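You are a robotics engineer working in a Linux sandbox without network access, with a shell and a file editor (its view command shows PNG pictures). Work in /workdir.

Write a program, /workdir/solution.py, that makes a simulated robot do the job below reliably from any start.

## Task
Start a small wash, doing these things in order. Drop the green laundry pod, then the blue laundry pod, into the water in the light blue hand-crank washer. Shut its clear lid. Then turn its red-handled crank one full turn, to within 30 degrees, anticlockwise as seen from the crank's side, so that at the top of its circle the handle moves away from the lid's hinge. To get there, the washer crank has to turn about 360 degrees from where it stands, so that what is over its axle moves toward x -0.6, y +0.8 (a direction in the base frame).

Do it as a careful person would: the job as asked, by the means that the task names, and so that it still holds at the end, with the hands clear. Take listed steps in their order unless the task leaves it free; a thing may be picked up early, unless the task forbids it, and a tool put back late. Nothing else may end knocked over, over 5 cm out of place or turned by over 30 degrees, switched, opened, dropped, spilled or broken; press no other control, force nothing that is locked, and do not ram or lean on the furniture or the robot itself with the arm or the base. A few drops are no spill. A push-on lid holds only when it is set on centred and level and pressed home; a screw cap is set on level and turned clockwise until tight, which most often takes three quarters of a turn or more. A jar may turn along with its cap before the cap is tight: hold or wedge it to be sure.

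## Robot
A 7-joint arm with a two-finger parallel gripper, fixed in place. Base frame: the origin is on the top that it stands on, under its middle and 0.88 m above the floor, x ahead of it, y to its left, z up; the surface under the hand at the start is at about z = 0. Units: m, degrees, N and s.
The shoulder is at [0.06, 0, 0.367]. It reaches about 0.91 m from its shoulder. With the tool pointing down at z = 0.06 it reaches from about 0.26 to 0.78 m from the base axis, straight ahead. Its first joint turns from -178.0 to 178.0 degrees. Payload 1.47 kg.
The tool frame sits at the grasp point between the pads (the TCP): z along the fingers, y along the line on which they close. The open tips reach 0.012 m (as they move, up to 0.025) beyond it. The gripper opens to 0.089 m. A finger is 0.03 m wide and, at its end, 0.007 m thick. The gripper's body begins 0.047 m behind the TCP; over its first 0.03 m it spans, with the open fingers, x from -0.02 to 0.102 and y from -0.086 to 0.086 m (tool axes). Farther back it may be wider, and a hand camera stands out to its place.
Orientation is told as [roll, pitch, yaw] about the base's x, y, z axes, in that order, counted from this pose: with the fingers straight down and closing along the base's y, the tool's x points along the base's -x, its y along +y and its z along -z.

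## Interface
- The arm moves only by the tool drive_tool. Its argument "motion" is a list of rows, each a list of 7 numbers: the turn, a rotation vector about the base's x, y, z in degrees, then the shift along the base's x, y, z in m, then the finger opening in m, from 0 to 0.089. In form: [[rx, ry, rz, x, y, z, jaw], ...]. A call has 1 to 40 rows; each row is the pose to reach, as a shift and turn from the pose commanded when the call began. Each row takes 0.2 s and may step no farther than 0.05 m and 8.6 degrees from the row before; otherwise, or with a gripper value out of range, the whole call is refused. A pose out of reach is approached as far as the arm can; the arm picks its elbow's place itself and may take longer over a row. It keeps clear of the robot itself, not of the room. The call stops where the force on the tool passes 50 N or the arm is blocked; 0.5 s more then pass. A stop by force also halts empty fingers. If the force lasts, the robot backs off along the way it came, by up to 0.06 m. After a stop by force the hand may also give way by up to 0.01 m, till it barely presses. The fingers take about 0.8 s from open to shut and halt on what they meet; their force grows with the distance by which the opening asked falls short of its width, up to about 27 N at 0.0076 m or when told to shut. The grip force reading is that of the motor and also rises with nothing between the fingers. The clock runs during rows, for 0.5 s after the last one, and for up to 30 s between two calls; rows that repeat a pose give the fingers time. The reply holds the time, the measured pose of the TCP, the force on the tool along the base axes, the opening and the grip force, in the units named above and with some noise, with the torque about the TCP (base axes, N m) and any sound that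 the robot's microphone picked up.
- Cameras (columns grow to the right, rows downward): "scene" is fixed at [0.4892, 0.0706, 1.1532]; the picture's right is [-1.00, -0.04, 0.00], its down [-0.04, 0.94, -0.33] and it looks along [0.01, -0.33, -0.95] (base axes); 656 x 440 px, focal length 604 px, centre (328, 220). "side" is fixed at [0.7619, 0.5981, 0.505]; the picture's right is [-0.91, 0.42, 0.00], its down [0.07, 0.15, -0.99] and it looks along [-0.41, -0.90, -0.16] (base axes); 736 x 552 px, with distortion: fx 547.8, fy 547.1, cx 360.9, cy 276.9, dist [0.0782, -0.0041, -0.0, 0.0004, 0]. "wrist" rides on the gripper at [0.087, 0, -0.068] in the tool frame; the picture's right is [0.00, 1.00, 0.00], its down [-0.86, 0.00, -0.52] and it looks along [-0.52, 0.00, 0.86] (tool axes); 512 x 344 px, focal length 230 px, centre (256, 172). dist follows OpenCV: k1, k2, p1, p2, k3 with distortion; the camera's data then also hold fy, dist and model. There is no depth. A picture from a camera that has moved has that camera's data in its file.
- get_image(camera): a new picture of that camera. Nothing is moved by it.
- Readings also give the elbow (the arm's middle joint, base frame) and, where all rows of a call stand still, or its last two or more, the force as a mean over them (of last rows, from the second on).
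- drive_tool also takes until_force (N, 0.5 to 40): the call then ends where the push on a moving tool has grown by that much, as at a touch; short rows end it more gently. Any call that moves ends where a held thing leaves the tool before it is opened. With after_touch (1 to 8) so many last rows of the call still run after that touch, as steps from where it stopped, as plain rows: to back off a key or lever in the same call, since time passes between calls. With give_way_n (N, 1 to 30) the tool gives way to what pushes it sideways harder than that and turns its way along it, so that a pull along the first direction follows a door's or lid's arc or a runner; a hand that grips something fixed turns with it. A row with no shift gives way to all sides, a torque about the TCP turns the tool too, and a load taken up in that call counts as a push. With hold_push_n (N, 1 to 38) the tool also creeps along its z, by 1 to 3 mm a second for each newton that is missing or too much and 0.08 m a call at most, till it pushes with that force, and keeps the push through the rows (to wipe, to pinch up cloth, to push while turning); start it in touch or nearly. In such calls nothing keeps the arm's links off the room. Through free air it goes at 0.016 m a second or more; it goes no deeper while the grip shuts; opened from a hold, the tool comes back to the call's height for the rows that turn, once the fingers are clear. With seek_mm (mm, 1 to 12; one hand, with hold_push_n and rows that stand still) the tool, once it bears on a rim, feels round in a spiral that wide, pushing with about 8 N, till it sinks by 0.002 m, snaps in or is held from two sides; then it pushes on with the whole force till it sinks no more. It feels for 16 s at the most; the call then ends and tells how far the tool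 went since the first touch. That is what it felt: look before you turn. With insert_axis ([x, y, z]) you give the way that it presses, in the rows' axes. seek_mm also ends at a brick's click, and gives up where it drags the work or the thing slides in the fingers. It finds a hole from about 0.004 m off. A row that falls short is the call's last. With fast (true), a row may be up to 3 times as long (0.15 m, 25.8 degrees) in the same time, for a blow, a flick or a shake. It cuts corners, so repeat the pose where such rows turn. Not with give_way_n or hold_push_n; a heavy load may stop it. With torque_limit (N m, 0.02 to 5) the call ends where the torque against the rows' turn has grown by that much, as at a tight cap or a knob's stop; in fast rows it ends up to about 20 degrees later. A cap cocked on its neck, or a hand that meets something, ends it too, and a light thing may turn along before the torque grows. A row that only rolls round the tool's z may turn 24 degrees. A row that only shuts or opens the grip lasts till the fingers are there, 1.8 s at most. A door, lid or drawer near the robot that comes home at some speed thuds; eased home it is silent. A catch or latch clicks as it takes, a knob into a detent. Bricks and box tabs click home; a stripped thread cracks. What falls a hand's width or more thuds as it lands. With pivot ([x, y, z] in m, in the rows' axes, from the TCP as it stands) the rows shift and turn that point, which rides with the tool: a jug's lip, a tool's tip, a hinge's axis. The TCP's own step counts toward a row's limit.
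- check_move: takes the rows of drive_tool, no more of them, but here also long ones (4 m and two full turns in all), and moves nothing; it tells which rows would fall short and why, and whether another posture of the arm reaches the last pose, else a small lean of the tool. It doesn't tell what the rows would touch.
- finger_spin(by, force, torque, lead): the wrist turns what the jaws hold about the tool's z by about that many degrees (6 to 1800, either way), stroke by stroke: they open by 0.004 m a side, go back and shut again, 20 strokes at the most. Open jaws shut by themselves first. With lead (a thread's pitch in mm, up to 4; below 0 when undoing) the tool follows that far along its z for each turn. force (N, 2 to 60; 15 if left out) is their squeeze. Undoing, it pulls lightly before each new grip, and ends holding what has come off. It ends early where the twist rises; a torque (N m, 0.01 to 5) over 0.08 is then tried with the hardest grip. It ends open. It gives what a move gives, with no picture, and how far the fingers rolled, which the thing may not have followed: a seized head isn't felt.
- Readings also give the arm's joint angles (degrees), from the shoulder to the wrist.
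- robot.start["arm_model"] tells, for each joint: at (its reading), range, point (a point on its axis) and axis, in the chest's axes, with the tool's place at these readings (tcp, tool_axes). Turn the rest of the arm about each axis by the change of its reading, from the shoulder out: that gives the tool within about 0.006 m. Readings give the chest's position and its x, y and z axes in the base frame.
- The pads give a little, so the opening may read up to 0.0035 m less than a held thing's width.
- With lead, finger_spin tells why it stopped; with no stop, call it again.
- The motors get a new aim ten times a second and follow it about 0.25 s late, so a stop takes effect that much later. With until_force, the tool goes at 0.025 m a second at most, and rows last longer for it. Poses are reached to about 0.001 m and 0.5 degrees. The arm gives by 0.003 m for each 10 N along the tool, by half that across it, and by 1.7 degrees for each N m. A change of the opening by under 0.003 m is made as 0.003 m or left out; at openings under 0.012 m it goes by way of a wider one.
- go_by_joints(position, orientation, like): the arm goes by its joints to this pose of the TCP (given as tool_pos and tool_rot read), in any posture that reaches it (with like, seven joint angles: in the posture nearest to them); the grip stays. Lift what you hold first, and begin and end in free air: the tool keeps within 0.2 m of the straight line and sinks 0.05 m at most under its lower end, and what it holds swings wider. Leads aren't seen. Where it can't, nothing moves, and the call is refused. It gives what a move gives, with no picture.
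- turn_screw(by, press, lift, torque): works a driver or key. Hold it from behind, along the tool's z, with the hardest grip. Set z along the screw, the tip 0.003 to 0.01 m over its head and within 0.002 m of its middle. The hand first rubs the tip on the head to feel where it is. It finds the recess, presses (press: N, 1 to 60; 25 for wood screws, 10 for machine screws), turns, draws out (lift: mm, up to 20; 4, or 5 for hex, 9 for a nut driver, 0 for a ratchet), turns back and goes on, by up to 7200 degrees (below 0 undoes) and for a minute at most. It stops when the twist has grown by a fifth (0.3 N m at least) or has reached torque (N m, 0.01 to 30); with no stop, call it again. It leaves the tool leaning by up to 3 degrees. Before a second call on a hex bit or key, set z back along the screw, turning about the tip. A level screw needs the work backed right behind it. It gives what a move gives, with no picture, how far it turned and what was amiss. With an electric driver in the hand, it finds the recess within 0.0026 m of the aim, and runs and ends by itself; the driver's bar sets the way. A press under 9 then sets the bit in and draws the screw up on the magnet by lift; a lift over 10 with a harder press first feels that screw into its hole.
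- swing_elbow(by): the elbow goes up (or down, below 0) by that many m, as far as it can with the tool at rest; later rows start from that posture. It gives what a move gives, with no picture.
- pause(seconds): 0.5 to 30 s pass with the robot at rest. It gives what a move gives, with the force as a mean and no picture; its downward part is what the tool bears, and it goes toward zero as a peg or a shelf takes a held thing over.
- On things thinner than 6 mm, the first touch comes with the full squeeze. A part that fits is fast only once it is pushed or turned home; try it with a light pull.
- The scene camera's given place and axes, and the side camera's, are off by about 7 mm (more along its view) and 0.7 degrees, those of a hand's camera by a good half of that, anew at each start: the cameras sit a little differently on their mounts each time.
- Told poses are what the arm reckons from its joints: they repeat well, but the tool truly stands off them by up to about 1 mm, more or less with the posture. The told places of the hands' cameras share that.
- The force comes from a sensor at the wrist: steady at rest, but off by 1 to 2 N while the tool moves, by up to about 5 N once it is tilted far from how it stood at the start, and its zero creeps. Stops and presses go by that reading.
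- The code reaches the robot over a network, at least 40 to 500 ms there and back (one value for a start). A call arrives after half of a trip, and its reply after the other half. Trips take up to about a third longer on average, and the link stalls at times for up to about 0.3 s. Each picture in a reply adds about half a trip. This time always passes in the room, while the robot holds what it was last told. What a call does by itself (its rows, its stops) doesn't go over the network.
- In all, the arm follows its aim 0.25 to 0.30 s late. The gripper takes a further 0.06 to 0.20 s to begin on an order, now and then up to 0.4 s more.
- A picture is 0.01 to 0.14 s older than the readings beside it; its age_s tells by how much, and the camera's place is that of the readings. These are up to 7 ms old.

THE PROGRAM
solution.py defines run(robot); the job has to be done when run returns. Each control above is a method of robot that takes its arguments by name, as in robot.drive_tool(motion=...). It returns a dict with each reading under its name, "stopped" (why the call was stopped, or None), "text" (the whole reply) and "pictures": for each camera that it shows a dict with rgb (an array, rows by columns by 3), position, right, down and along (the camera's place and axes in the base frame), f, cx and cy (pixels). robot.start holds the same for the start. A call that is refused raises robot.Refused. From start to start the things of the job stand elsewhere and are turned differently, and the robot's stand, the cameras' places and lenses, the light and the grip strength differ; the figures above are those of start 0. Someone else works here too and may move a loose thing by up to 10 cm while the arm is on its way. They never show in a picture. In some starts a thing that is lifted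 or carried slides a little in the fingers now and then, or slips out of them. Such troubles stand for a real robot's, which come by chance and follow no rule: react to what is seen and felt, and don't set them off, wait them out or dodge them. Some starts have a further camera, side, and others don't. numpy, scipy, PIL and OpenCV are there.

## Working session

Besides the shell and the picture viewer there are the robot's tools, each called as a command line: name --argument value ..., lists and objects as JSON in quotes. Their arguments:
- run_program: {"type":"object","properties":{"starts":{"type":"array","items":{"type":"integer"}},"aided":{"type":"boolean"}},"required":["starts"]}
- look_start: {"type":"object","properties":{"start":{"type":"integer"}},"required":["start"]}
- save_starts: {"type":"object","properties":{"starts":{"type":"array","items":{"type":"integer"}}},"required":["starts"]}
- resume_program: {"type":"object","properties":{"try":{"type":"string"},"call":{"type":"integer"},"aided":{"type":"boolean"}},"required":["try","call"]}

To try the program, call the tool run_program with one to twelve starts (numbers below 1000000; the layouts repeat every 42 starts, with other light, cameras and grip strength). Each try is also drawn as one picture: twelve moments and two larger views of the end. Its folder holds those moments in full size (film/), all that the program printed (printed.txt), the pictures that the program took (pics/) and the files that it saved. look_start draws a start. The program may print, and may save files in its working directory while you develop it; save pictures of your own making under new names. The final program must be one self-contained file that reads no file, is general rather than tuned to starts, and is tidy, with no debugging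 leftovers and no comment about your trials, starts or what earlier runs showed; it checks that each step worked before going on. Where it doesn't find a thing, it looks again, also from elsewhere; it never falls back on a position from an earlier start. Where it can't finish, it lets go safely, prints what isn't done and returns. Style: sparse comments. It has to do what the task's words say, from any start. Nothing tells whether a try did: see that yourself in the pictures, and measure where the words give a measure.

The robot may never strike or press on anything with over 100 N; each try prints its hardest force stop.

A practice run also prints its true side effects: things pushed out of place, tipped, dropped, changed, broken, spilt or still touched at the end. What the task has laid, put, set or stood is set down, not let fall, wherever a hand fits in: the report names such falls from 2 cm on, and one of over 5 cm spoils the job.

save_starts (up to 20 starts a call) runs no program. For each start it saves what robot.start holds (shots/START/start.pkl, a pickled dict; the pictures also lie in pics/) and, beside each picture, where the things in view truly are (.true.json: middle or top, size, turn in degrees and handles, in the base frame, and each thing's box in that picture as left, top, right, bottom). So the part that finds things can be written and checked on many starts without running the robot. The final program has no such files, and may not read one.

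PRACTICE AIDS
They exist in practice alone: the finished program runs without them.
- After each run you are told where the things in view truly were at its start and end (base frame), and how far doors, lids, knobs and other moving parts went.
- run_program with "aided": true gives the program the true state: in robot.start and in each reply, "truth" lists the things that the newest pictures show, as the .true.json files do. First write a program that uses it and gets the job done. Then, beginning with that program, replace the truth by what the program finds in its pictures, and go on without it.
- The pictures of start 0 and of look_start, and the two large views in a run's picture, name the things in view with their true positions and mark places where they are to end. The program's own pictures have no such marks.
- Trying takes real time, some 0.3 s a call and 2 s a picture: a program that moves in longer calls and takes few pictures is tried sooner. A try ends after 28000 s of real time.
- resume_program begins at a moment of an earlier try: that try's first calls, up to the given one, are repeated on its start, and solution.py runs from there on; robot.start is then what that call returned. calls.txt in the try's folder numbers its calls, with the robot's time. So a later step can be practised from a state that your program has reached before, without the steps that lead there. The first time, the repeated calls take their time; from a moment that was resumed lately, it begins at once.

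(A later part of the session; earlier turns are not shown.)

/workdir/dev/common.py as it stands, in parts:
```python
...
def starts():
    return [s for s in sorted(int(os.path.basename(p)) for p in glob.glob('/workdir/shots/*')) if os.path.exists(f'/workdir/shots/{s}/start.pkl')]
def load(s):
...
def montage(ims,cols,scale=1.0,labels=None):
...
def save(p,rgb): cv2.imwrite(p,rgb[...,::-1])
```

View /workdir/dev/m_scene0.png

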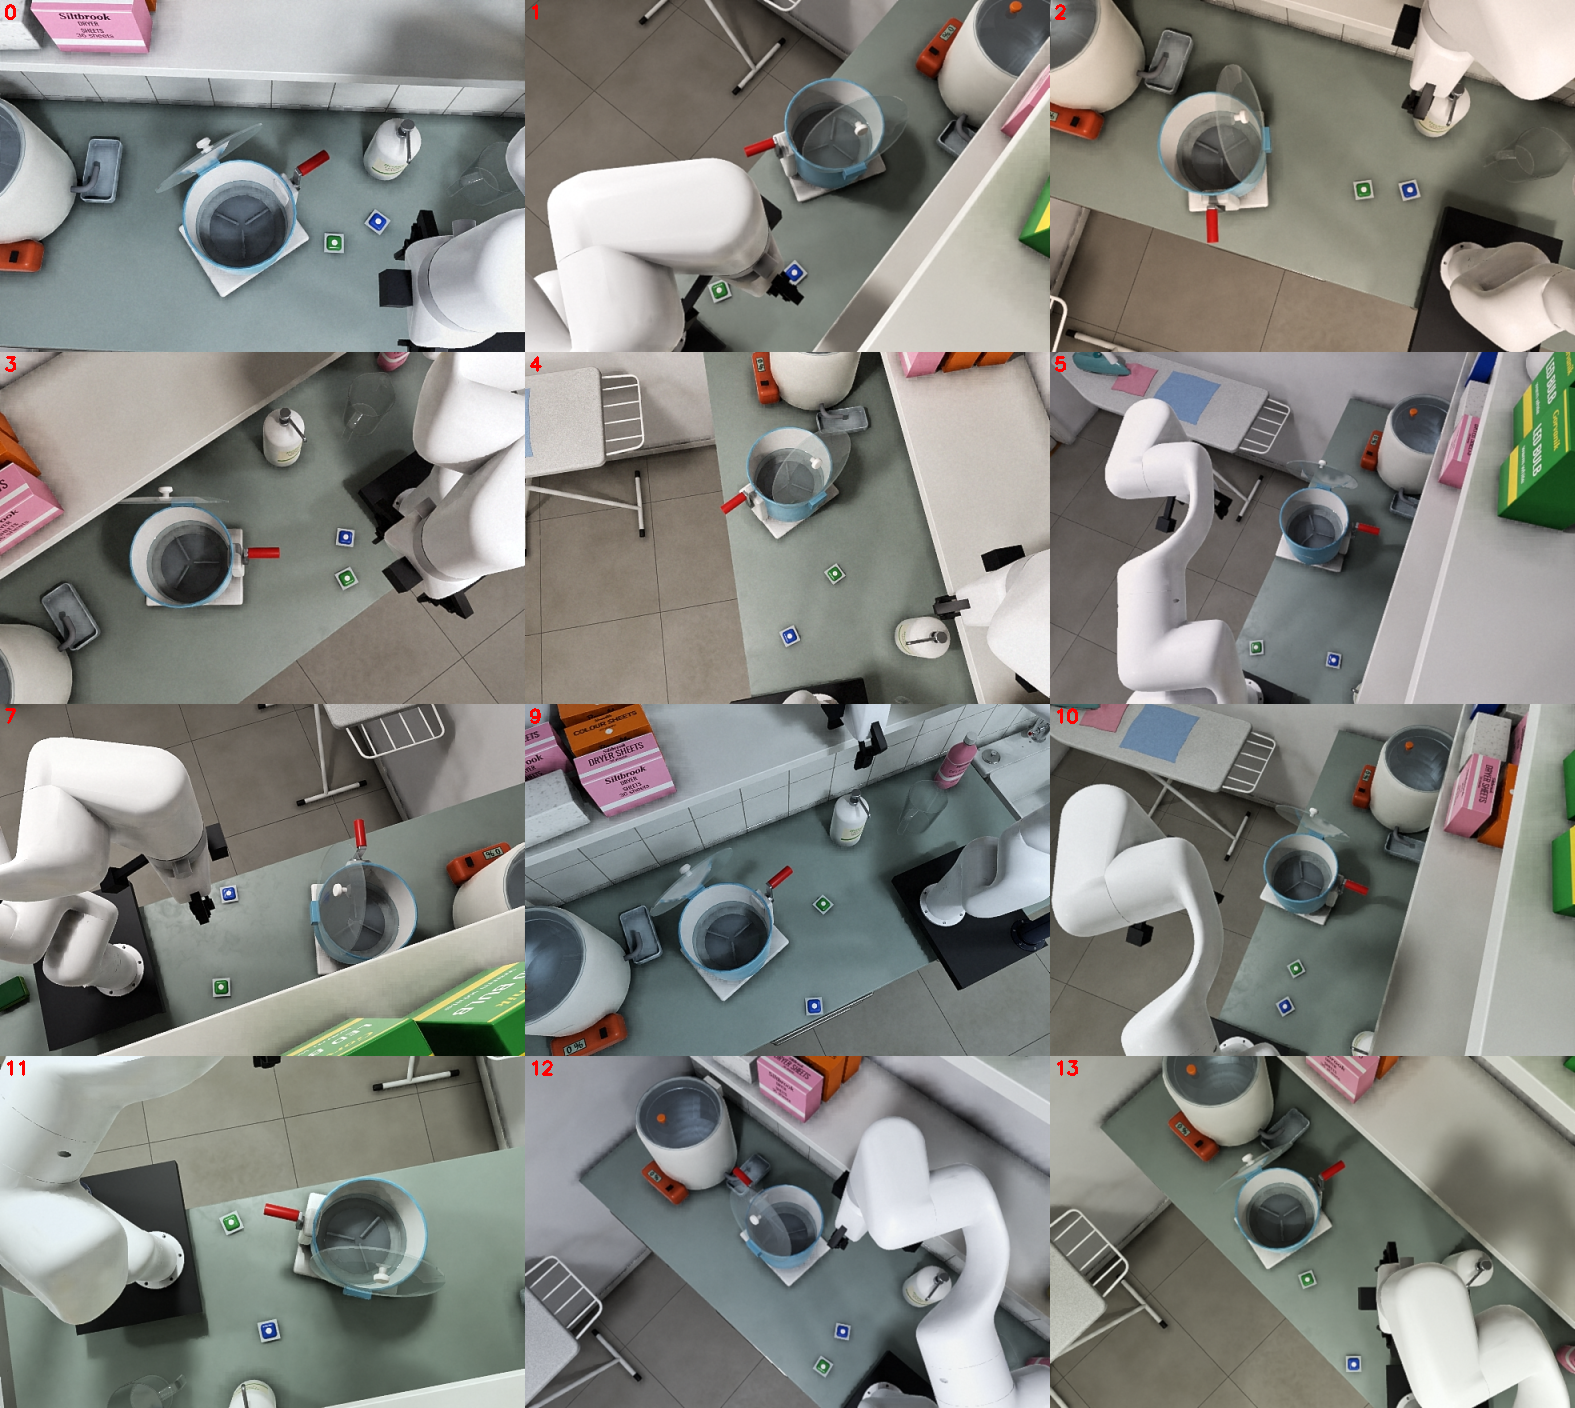

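View /workdir/dev/m_scene1.png

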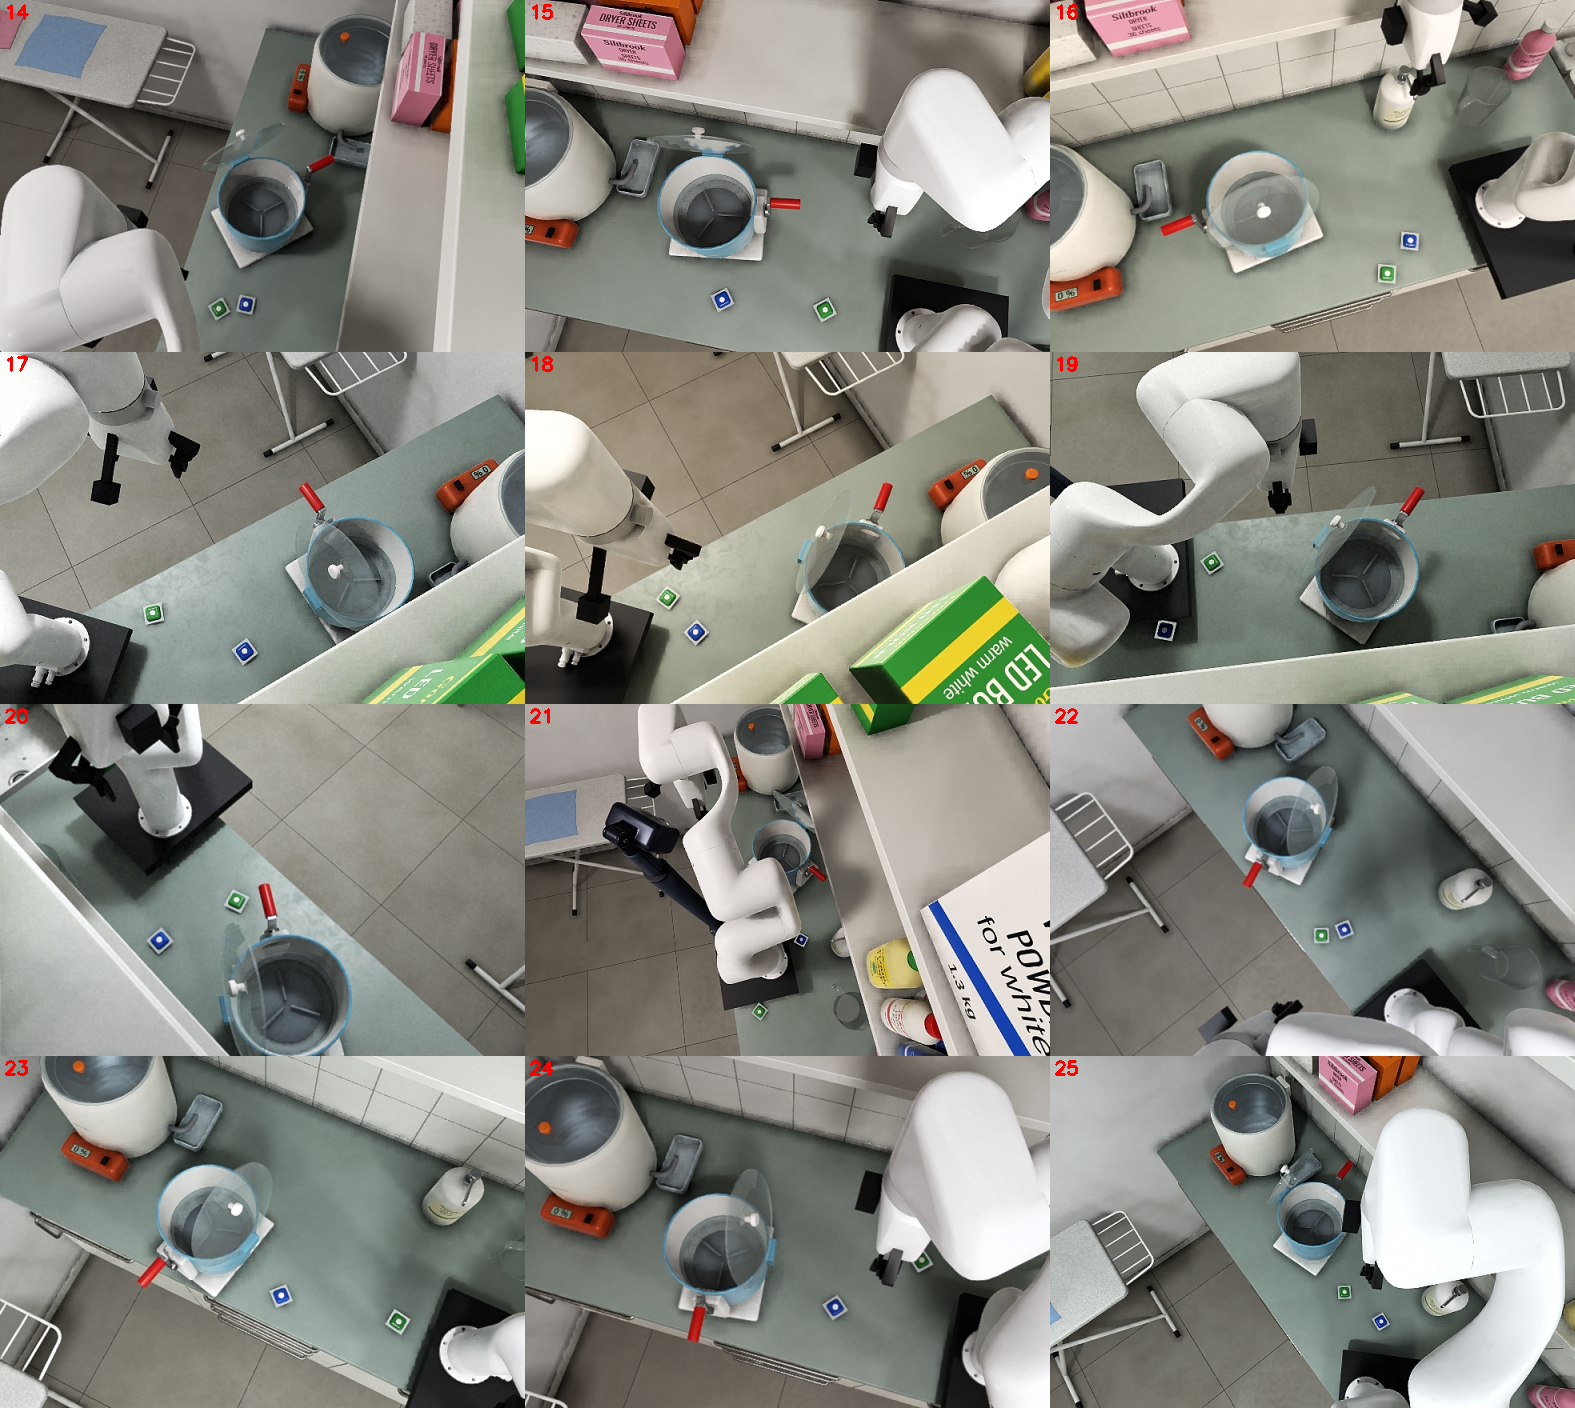

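View /workdir/dev/m_scene2.png

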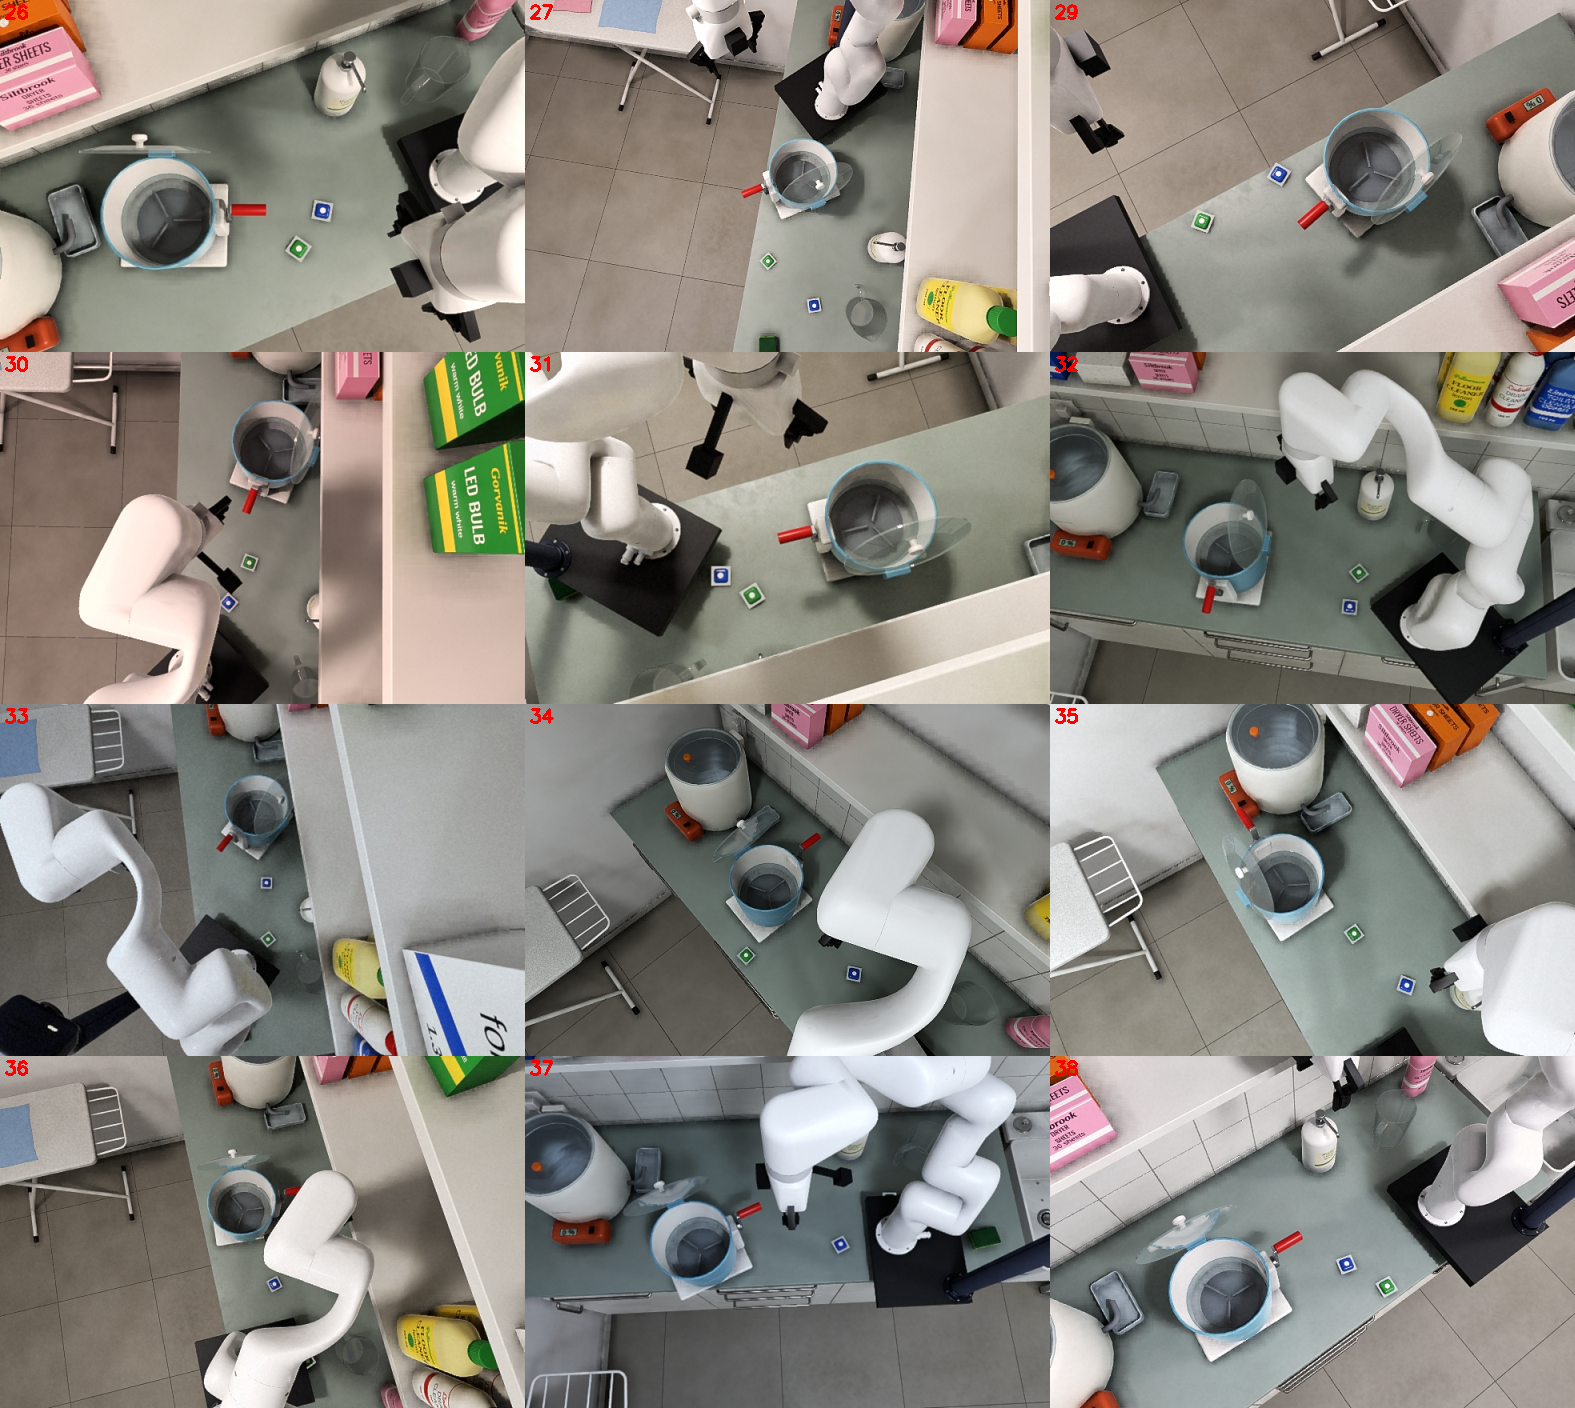

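```bash
cd /workdir/dev; python3 -c "
from common import *
S=[19,21,27,31,36,37]
save('m_side.png',montage([load(s)[0]['pictures']['side']['rgb'] for s in S],2,1.0,S))
for s in starts():
    d,T=load(s)
    p=d['pictures']
    print(s,d['arm_model']['point'][0],d['tool_pos'],d['joint angles'],p['side']['position'].round(2),p['wrist']['f'],p['wrist']['rgb'].shape[:2],p['wrist'].get('dist'),p['scene'].get('dist'),p['side'].get('model'))
"
```

```text
0 [0.06, 0.0, 0.0] [0.326, 0.0254, 0.5894] [53.8, -36.6, -24.3, 99.7, -15.6, 113.6, -152.5] [0.76 0.6  0.5 ] 229.5 (344, 512) None None radial
1 [0.06, 0.0, 0.0] [0.2957, -0.1242, 0.6385] [-41.1, -25.1, 7.4, 86.5, 3.6, 118.3, 147.2] [0.11 0.81 0.62] 229.5 (344, 512) None None radial
2 [0.06, 0.0, 0.0] [0.3388, -0.1958, 0.6267] [-43.3, -13.6, 6.1, 79.6, 1.5, 113.9, 143.3] [0.07 0.69 0.55] 229.5 (344, 512) None None radial
3 [0.06, 0.0, 0.0] [0.3223, 0.049, 0.5897] [63.2, -37.8, -25.9, 99.5, -17.1, 114.4, -145.0] [0.09 0.62 0.66] 229.5 (344, 512) None None radial
4 [0.06, 0.0, 0.0] [0.2745, -0.227, 0.6128] [-54.1, -20.3, 4.9, 88.3, 1.9, 112.1, 131.2] [0.63 0.79 0.61] 229.5 (344, 512) None None radial
5 [0.06, 0.0, 0.0] [0.4275, 0.1767, 0.58] [40.3, -6.4, -13.0, 81.3, -1.5, 104.8, -153.0] [0.1  0.84 0.58] 229.5 (344, 512) None None radial
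7 [0.06, 0.0, 0.0] [0.3271, -0.0035, 0.5901] [-35.6, -33.8, 18.3, 100.2, 10.9, 111.7, 163.9] [0.45 1.16 0.52] 229.5 (344, 512) None None radial
9 [0.06, 0.0, 0.0] [0.31, -0.2394, 0.6156] [-36.9, -14.0, -5.3, 82.3, -1.1, 111.6, 137.8] [1.18 0.32 0.53] 229.5 (344, 512) None None radial
10 [0.06, 0.0, 0.0] [0.3727, 0.1213, 0.6102] [78.5, -23.6, -37.0, 85.1, -15.1, 113.4, -142.1] [0.32 0.82 0.61] 229.5 (344, 512) None None radial
11 [0.06, 0.0, 0.0] [0.338, 0.1976, 0.641] [44.9, -11.4, -7.3, 74.6, -1.6, 116.8, -142.9] [-0.32  0.92  0.68] 229.5 (344, 512) None None radial
12 [0.06, 0.0, 0.0] [0.4022, -0.1787, 0.5904] [-49.0, -9.9, 17.9, 82.6, 3.1, 106.9, 149.5] [1.2  0.23 0.62] 229.5 (344, 512) None None radial
13 [0.06, 0.0, 0.0] [0.2231, -0.322, 0.5887] [-67.9, -14.3, 3.6, 87.8, 1.0, 106.5, 115.9] [0.69 0.34 0.71] 229.5 (344, 512) None None radial
14 [0.06, 0.0, 0.0] [0.318, 0.0392, 0.5897] [62.4, -39.1, -25.7, 100.0, -17.5, 115.1, -145.7] [0.04 0.67 0.54] 229.5 (344, 512) None None radial
15 [0.06, 0.0, 0.0] [0.2695, -0.1733, 0.5658] [-39.1, -32.2, -0.3, 106.1, -0.1, 106.1, 140.6] [0.87 0.53 0.63] 229.5 (344, 512) None None radial
16 [0.06, 0.0, 0.0] [0.3419, -0.1601, 0.5755] [-43.1, -22.6, 9.1, 97.0, 3.6, 105.3, 146.2] [1.25 0.11 0.69] 229.5 (344, 512) None None radial
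17 [0.06, 0.0, 0.0] [0.3505, -0.2137, 0.582] [-41.9, -15.0, 4.2, 89.7, 1.1, 105.4, 142.5] [ 1.08 -0.34  0.53] 229.5 (344, 512) None None radial
18 [0.06, 0.0, 0.0] [0.1858, -0.261, 0.6578] [-70.7, -17.9, 4.1, 76.8, 1.5, 121.1, 113.9] [ 1.03 -0.4   0.71] 229.5 (344, 512) None None radial
19 [0.06, 0.0, 0.0] [0.3891, 0.0087, 0.5921] [77.8, -35.3, -41.9, 90.1, -25.2, 115.3, -149.8] [0.81 0.7  0.62] 229.5 (344, 512) None None radial
20 [0.06, 0.0, 0.0] [0.2988, -0.1135, 0.6444] [-41.3, -24.8, 8.9, 84.9, 4.2, 119.5, 148.8] [0.4  0.67 0.63] 229.5 (344, 512) None None radial
21 [0.06, 0.0, 0.0] [-0.0085, 0.3752, 0.6146] [93.0, -7.4, 6.3, 76.0, 0.9, 111.3, -80.5] [-1.06  0.7   0.62] 229.5 (344, 512) None None radial
22 [0.06, 0.0, 0.0] [0.3177, 0.2297, 0.6118] [40.6, -14.7, 0.8, 83.7, 0.2, 110.9, -138.6] [1.02 0.54 0.65] 229.5 (344, 512) None None radial
23 [0.06, 0.0, 0.0] [0.2118, 0.2406, 0.6471] [45.0, -20.9, 7.8, 81.5, 3.1, 119.0, -126.2] [0.42 0.89 0.67] 229.5 (344, 512) None None radial
24 [0.06, 0.0, 0.0] [0.3913, -0.0194, 0.6208] [-110.8, -47.2, 42.1, 78.2, 41.6, 132.2, 131.6] [0.09 0.71 0.7 ] 229.5 (344, 512) None None radial
25 [0.06, 0.0, 0.0] [0.1498, -0.2832, 0.6629] [-72.0, -15.8, -0.3, 74.0, -0.1, 121.8, 107.6] [0.58 0.33 0.48] 229.5 (344, 512) None None radial
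26 [0.06, 0.0, 0.0] [0.3749, 0.1123, 0.5619] [63.4, -26.4, -28.8, 98.7, -12.7, 104.4, -146.1] [0.6  0.66 0.68] 229.5 (344, 512) None None radial
27 [0.06, 0.0, 0.0] [0.0172, -0.3197, 0.6566] [-105.6, -12.4, 5.9, 72.2, 1.4, 120.1, 80.9] [-0.73 -1.11  0.64] 229.5 (344, 512) None None radial
29 [0.06, 0.0, 0.0] [0.3253, 0.154, 0.6434] [66.4, -19.7, -23.2, 79.4, -8.7, 118.4, -139.8] [1.13 0.43 0.68] 229.5 (344, 512) None None radial
30 [0.06, 0.0, 0.0] [0.2624, -0.3233, 0.5943] [-60.6, -9.8, 2.2, 82.4, 0.4, 107.4, 121.6] [ 0.98 -0.81  0.67] 229.5 (344, 512) None None radial
31 [0.06, 0.0, 0.0] [0.2368, -0.2158, 0.6417] [-55.5, -22.2, 2.9, 83.9, 1.2, 118.3, 127.7] [2.11 0.37 0.68] 229.5 (344, 512) None None radial
32 [0.06, 0.0, 0.0] [0.2186, -0.313, 0.625] [-65.6, -12.0, 1.9, 78.7, 0.4, 113.1, 116.4] [0.57 0.45 0.53] 229.5 (344, 512) None None radial
33 [0.06, 0.0, 0.0] [0.1717, 0.3549, 0.5921] [65.5, -11.9, 5.6, 84.8, 1.2, 107.1, -108.6] [0.21 1.02 0.56] 229.5 (344, 512) None None radial
34 [0.06, 0.0, 0.0] [0.3197, -0.0626, 0.5897] [-102.5, -52.1, 32.6, 96.8, 31.7, 125.9, 118.9] [0.15 0.66 0.65] 229.5 (344, 512) None None radial
35 [0.06, 0.0, 0.0] [0.2549, -0.1943, 0.5876] [-40.3, -29.5, -2.7, 100.2, -1.4, 109.3, 137.0] [1.15 0.09 0.99] 229.5 (344, 512) None None radial
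36 [0.06, 0.0, 0.0] [0.3354, -0.1562, 0.5908] [-42.4, -22.3, 8.5, 94.0, 3.4, 108.2, 146.5] [-0.13  0.69  0.67] 229.5 (344, 512) None None radial
37 [0.06, 0.0, 0.0] [0.3883, 0.0523, 0.5678] [63.8, -29.1, -34.4, 97.1, -16.7, 106.9, -152.0] [1.08 0.5  0.75] 229.5 (344, 512) None None radial
38 [0.06, 0.0, 0.0] [0.3509, -0.1731, 0.6114] [-42.7, -16.1, 8.7, 84.9, 2.5, 111.0, 146.7] [1.1  0.38 0.68] 229.5 (344, 512) None None radial
39 [0.06, 0.0, 0.0] [0.4112, 0.2121, 0.5939] [26.6, -4.1, 4.2, 76.4, 0.3, 107.7, -149.1] [1.1  0.43 0.6 ] 229.5 (344, 512) None None radial
40 [0.06, 0.0, 0.0] [0.3845, -0.0092, 0.6227] [-103.3, -44.5, 42.3, 79.5, 37.8, 129.8, 136.2] [0.95 0.55 0.5 ] 229.5 (344, 512) None None radial
```

View /workdir/dev/m_side.png

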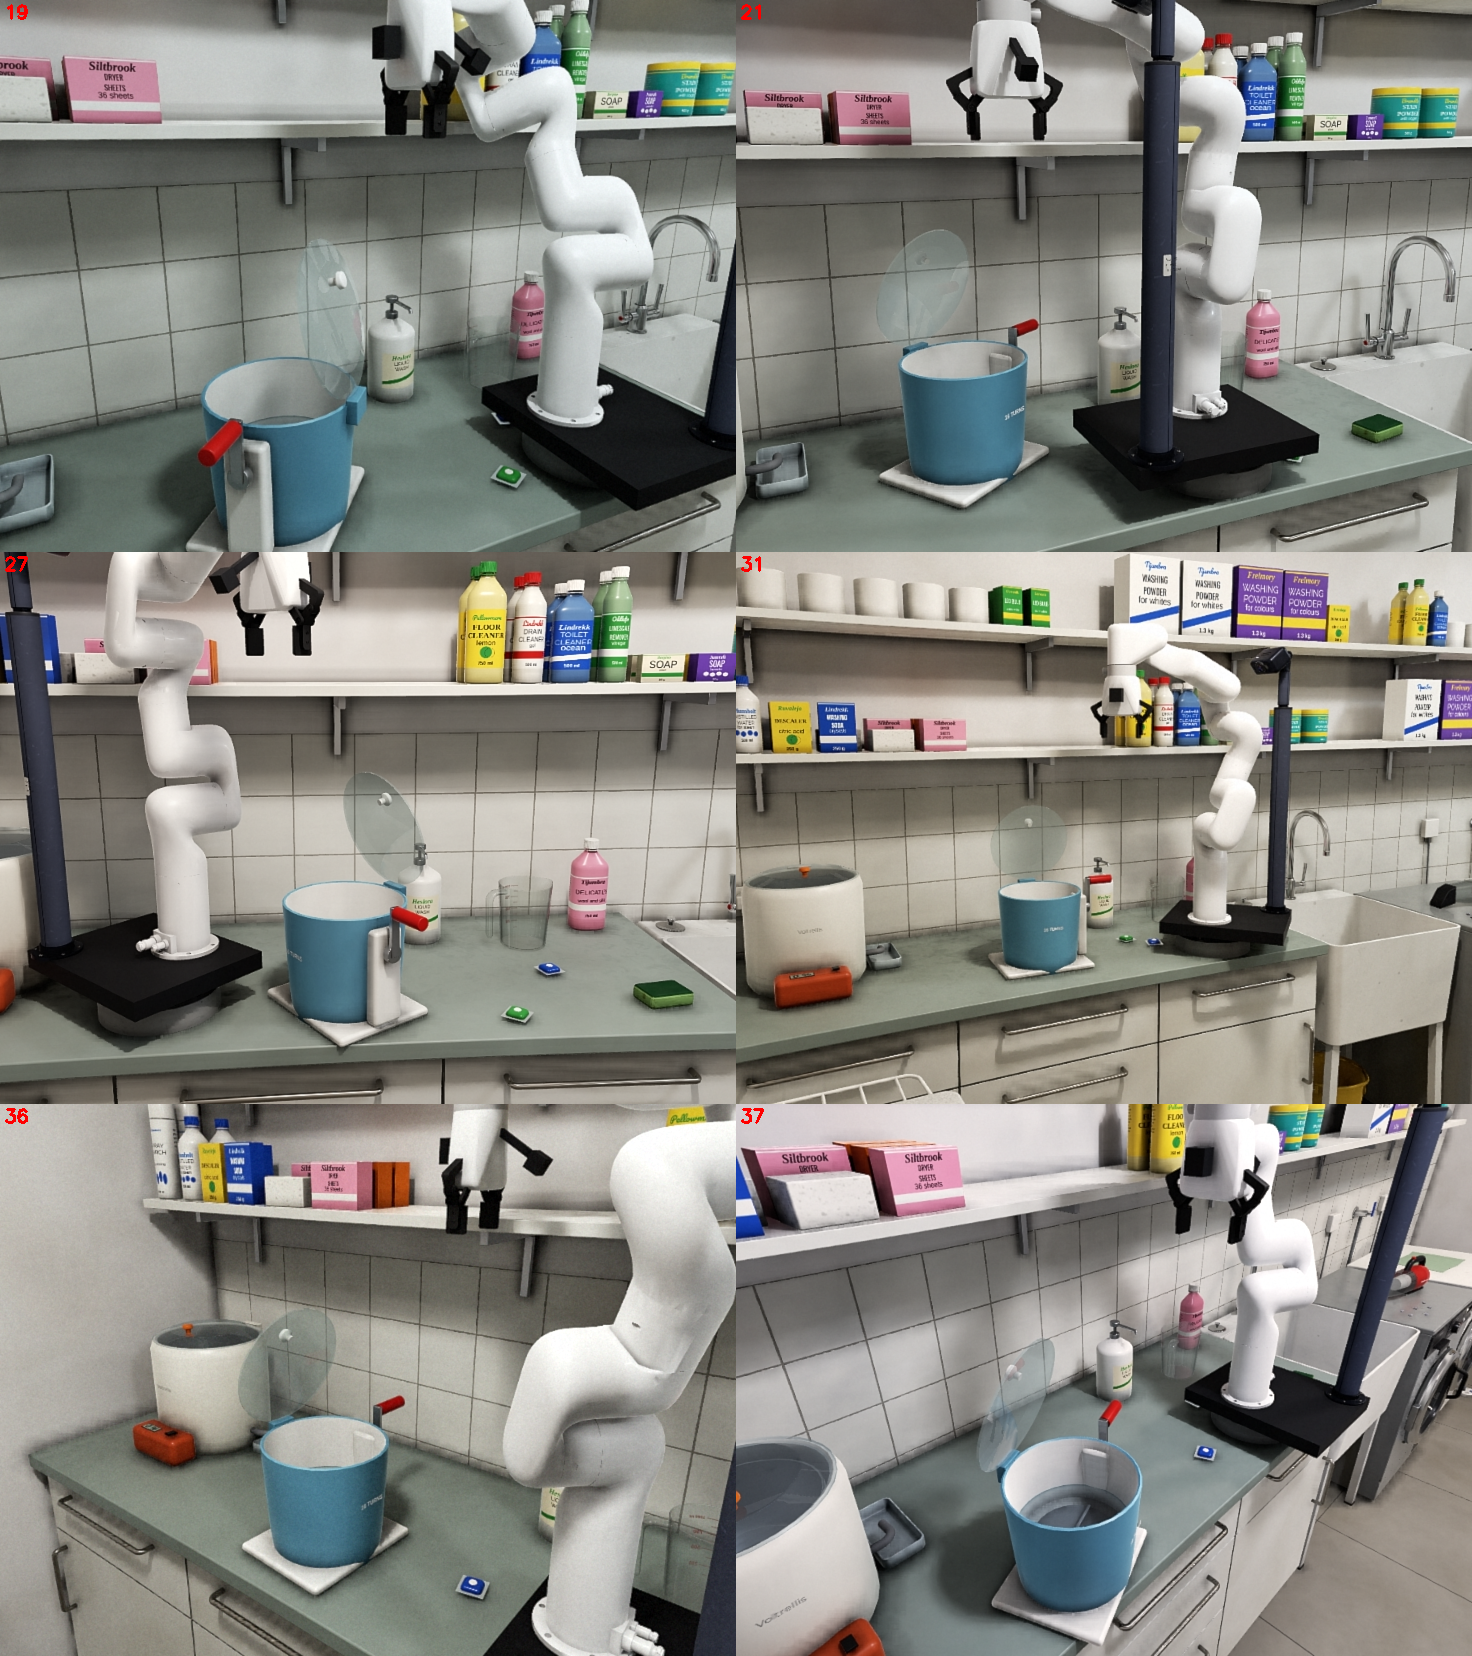

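```bash
cd /workdir/dev; cat > kin.py <<'E'
import numpy as np
from scipy.spatial.transform import Rotation as Rot
def T(p=(0,0,0),rx=0):
    M=np.eye(4);c,s=np.cos(np.radians(rx)),np.sin(np.radians(rx))
    M[:3,:3]=np.round([[1,0,0],[0,c,-s],[0,s,c]],9);M[:3,3]=p;return M
LINKS=[T((0.06,0,0.367)),T(rx=-90),T((0,-0.293,0),90),T((0.0525,0,0),90),T((0.0775,-0.3425,0),90),T(rx=90),T((0.076,0.097,0),-90)]
TOOL=np.eye(4);TOOL[2,3]=0.15
def fk(q):
    M=np.eye(4);out=[]
    for L,a in zip(LINKS,np.radians(q)):
        Z=np.eye(4);Z[:2,:2]=[[np.cos(a),-np.sin(a)],[np.sin(a),np.cos(a)]]
        M=M@L@Z;out.append(M)
    out.append(M@TOOL)
    return out
R0=np.diag([-1.,1,-1])
def rot(rpy): return Rot.from_euler('xyz',rpy,degrees=True).as_matrix()@R0
def proj(cam,P):
    P=np.asarray(P,float)-cam['position']
    z=P@cam['along'];x=P@cam['right']/z;y=P@cam['down']/z
    if cam.get('dist') is not None:
        k1,k2,p1,p2,k3=cam['dist'];r=x*x+y*y;g=1+k1*r+k2*r*r+k3*r**3
        x,y=x*g+2*p1*x*y+p2*(r+2*x*x),y*g+p1*(r+2*y*y)+2*p2*x*y
    return np.stack([cam['cx']+cam['f']*x,cam['cy']+cam.get('fy',cam['f'])*y],-1),z
E
python3 -c "
from common import *
from kin import *
for s in [0,21,24,27]:
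    d,Tr=load(s);F=fk(d['arm_model']['at'])
    print(F[-1][:3,3].round(4),d['tool_pos'],F[-1][:3,:3].round(3).tolist(),F[3][:3,3].round(4),d['elbow'])
def crop(s,c,x0,y0,w,h,k): 
    return cv2.resize(load(s)[0]['pictures'][c]['rgb'][y0:y0+h,x0:x0+w],None,fx=k,fy=k,interpolation=cv2.INTER_CUBIC)
save('a.png',montage([crop(21,'side',190,0,160,160,3),crop(37,'side',400,0,160,160,3),crop(36,'side',410,0,160,160,3),crop(17,'scene',90,30,190,190,2.5),crop(31,'scene',190,0,200,200,2.4),crop(37,'scene',260,40,190,190,2.5)],3))
"
```

```text
[ 0.3325 -0.0053  0.7051] [0.326, 0.0254, 0.5894] [[-0.96, 0.056, 0.275], [0.105, 0.98, 0.167], [-0.26, 0.189, -0.947]] [-0.0029 -0.1226  0.6309] [-0.003, -0.1231, 0.631]
[0.0046 0.3099 0.4478] [-0.0085, 0.3752, 0.6146] [[-0.997, 0.025, 0.074], [-0.012, 0.886, -0.464], [-0.077, -0.463, -0.883]] [0.0535 0.0136 0.6643] [0.054, 0.0141, 0.6641]
[ 0.3486 -0.0565  0.5341] [0.3913, -0.0194, 0.6208] [[-0.978, 0.208, -0.03], [0.185, 0.918, 0.35], [0.101, 0.337, -0.936]] [0.1597 0.1637 0.5947] [0.1598, 0.1639, 0.595]
[ 0.0244 -0.2531  0.4637] [0.0172, -0.3197, 0.6566] [[-0.995, -0.017, 0.103], [0.045, 0.819, 0.572], [-0.094, 0.573, -0.814]] [0.0684 0.01   0.6644] [0.068, 0.0097, 0.6641]
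```

View /workdir/dev/a.png

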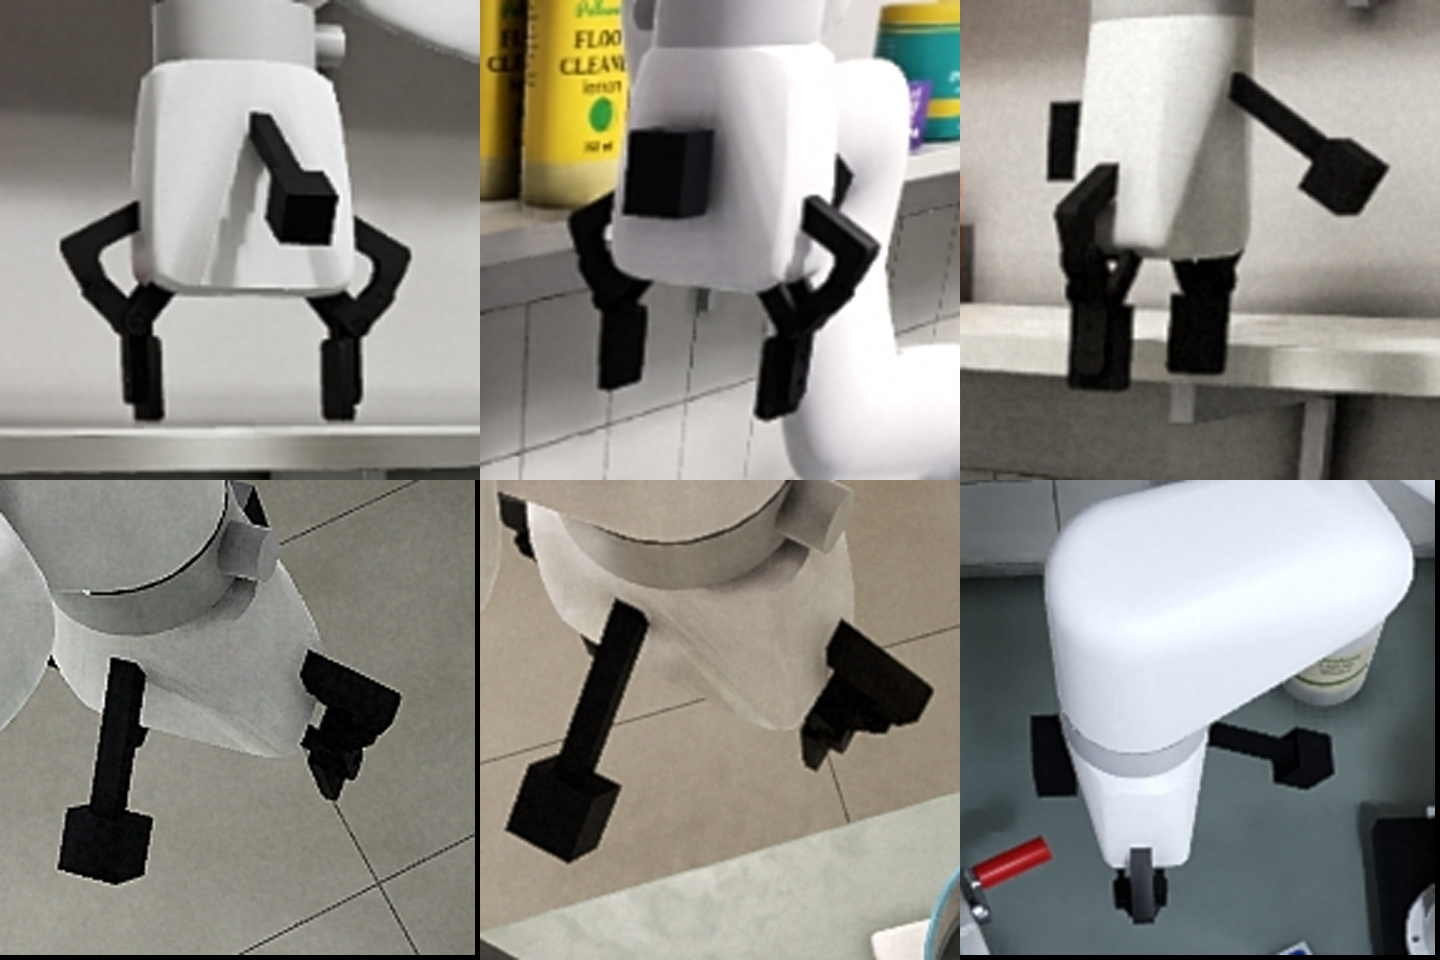

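```bash
cd /workdir/dev; python3 -c "
from common import *
from kin import *
for s in [0,24]:
    d,Tr=load(s);m=d['arm_model'];F=fk(m['at']);print(m['at'],d['joint angles'])
    for i in range(7): print(i,(F[i][:3,3]-[0,0,.367]).round(4),m['point'][i],F[i][:3,2].round(3),m['axis'][i])
    print(m['tcp'])
"
```

```text
[53.81, -36.56, -24.27, 99.69, -15.56, 113.59, -152.51] [53.8, -36.6, -24.3, 99.7, -15.6, 113.6, -152.5]
0 [0.06 0.   0.  ] [0.06, 0.0, 0.0] [0. 0. 1.] [0.0, 0.0, 1.0]
1 [0.06 0.   0.  ] [0.06, 0.0, 0.0] [-0.807  0.59   0.   ] [-0.807, 0.5905, 0.0]
2 [-0.0431 -0.1409  0.2353] [-0.0431, -0.1408, 0.2354] [-0.352 -0.481  0.803] [-0.3517, -0.4807, 0.8033]
3 [-0.0029 -0.1226  0.2639] [-0.0029, -0.1226, 0.2639] [ 0.541 -0.805 -0.245] [-0.5407, 0.8048, 0.2448]
4 [ 0.1979 -0.074   0.5478] [0.2584, -0.0095, 0.4694] [0.694 0.262 0.67 ] [0.8125, 0.4241, 0.4]
5 [ 0.1979 -0.074   0.5478] [0.2584, -0.0095, 0.4694] [-0.393  0.918  0.048] [-0.4624, 0.8867, -0.001]
6 [ 0.2913 -0.0304  0.4801] [0.3258, 0.0256, 0.3724] [ 0.275  0.167 -0.947] [0.0003, -0.0009, -1.0]
[0.3259, 0.0254, 0.2226]
[-110.77, -47.17, 42.12, 78.17, 41.62, 132.23, 131.57] [-110.8, -47.2, 42.1, 78.2, 41.6, 132.2, 131.6]
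0 [0.06 0.   0.  ] [0.06, 0.0, 0.0] [0. 0. 1.] [0.0, 0.0, 1.0]
1 [0.06 0.   0.  ] [0.06, 0.0, 0.0] [ 0.935 -0.355  0.   ] [0.935, -0.3547, 0.0]
2 [0.1362 0.2009 0.1992] [0.1362, 0.2009, 0.1992] [0.26  0.686 0.68 ] [0.2601, 0.6857, 0.6798]
3 [0.1597 0.1637 0.2277] [0.1598, 0.1637, 0.2278] [-0.855 -0.163  0.492] [0.8552, 0.1632, -0.4919]
4 [ 0.3186 -0.0815  0.4226] [0.3409, 0.0373, 0.5008] [ 0.385 -0.835  0.393] [0.4921, -0.5537, 0.6718]
5 [ 0.3186 -0.0815  0.4226] [0.3409, 0.0373, 0.5008] [0.869 0.471 0.148] [0.7474, 0.6644, 0.0001]
6 [ 0.3531 -0.109   0.3075] [0.3914, -0.0194, 0.4037] [-0.03   0.35  -0.936] [-0.0002, 0.0004, -1.0]
[0.3913, -0.0194, 0.2539]
```

```bash
cd /workdir/dev; sed -i 's/    for L,a in zip(LINKS,np.radians(q)):/    q=np.array(q,float);q[3]=180-q[3]\n    for L,a in zip(LINKS,np.radians(q)):/' kin.py
python3 -c "
from common import *
from kin import *
for s in [0,21,24,27]:
    d,Tr=load(s);F=fk(d['arm_model']['at'])
    print(F[-1][:3,3].round(4),d['tool_pos'],F[-1][:3,:3].round(3).tolist())
"
cat > gen1.py <<'E'
from kin import *
import json
rng=np.random.default_rng(0)
def ok(q):
    F=fk(q);P=[F[i][:3,3] for i in (2,3,4,6,7)]
    for p in P:
        if p[1]<-0.08 or p[2]<0.3 or p[0]<0.03 or p[2]>0.85: return False
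        if p[0]>0.42 and p[1]<0.25 and p[2]<0.6: return False
    for p in P[2:]:
        if np.hypot(p[0]-0.06,p[1])<0.25: return False
    return np.linalg.norm(P[-1]-P[1])>0.25 and P[-1][1]<0.45
q=np.array([66.4,-19.7,-23.2,79.4,-8.7,118.4,-139.8]);Q=[]
while len(Q)<50:
    n=q+rng.normal(0,1,7)*[30,20,40,25,50,30,60]
    if np.any(np.abs(n)>170) or n[3]<10 or n[3]>140 or n[5]<-30 or n[5]>130 or abs(n[1])>80: continue
    if all(ok(q+(n-q)*t) for t in np.linspace(0.1,1,10)): Q.append(n.round(1).tolist());q=n
src=open('kin.py').read()+f'''
import pickle
Q={Q}
def run(robot):
    out=[]
    for q in Q:
        M=fk(q)[-1]
        rpy=Rot.from_matrix(M[:3,:3]@R0).as_euler('xyz',degrees=True)
        try:
            r=robot.go_by_joints(position=M[:3,3].tolist(),orientation=rpy.tolist(),like=q)
        except robot.Refused as e:
            print('refused',e);continue
        print(r['t'],r['stopped'],(np.array(r['joint angles'])-q).round(1),list(r['pictures']) if 'pictures' in r else None)
        a=robot.get_image(camera='scene');b=robot.get_image(camera='side')
        if not out: print(r['text']);print(a.keys(),a['text'])
        out.append((r['joint angles'],a['pictures']['scene'],b['pictures']['side']))
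    pickle.dump(out,open('carve.pkl','wb'))
'''
open('/workdir/solution.py','w').write(src)
E
python3 gen1.py
```

```text
[0.3259 0.0254 0.5893] [0.326, 0.0254, 0.5894] [[-1.0, -0.001, 0.0], [-0.001, 1.0, -0.001], [-0.0, -0.001, -1.0]]
[-0.0084  0.3752  0.6144] [-0.0085, 0.3752, 0.6146] [[-1.0, -0.0, 0.0], [-0.0, 1.0, 0.001], [-0.0, 0.001, -1.0]]
[ 0.3913 -0.0194  0.6207] [0.3913, -0.0194, 0.6208] [[-1.0, -0.001, -0.0], [-0.001, 1.0, 0.0], [0.0, 0.0, -1.0]]
[ 0.0172 -0.3197  0.6563] [0.0172, -0.3197, 0.6566] [[-1.0, 0.001, -0.001], [0.001, 1.0, -0.001], [0.001, -0.001, -1.0]]
```

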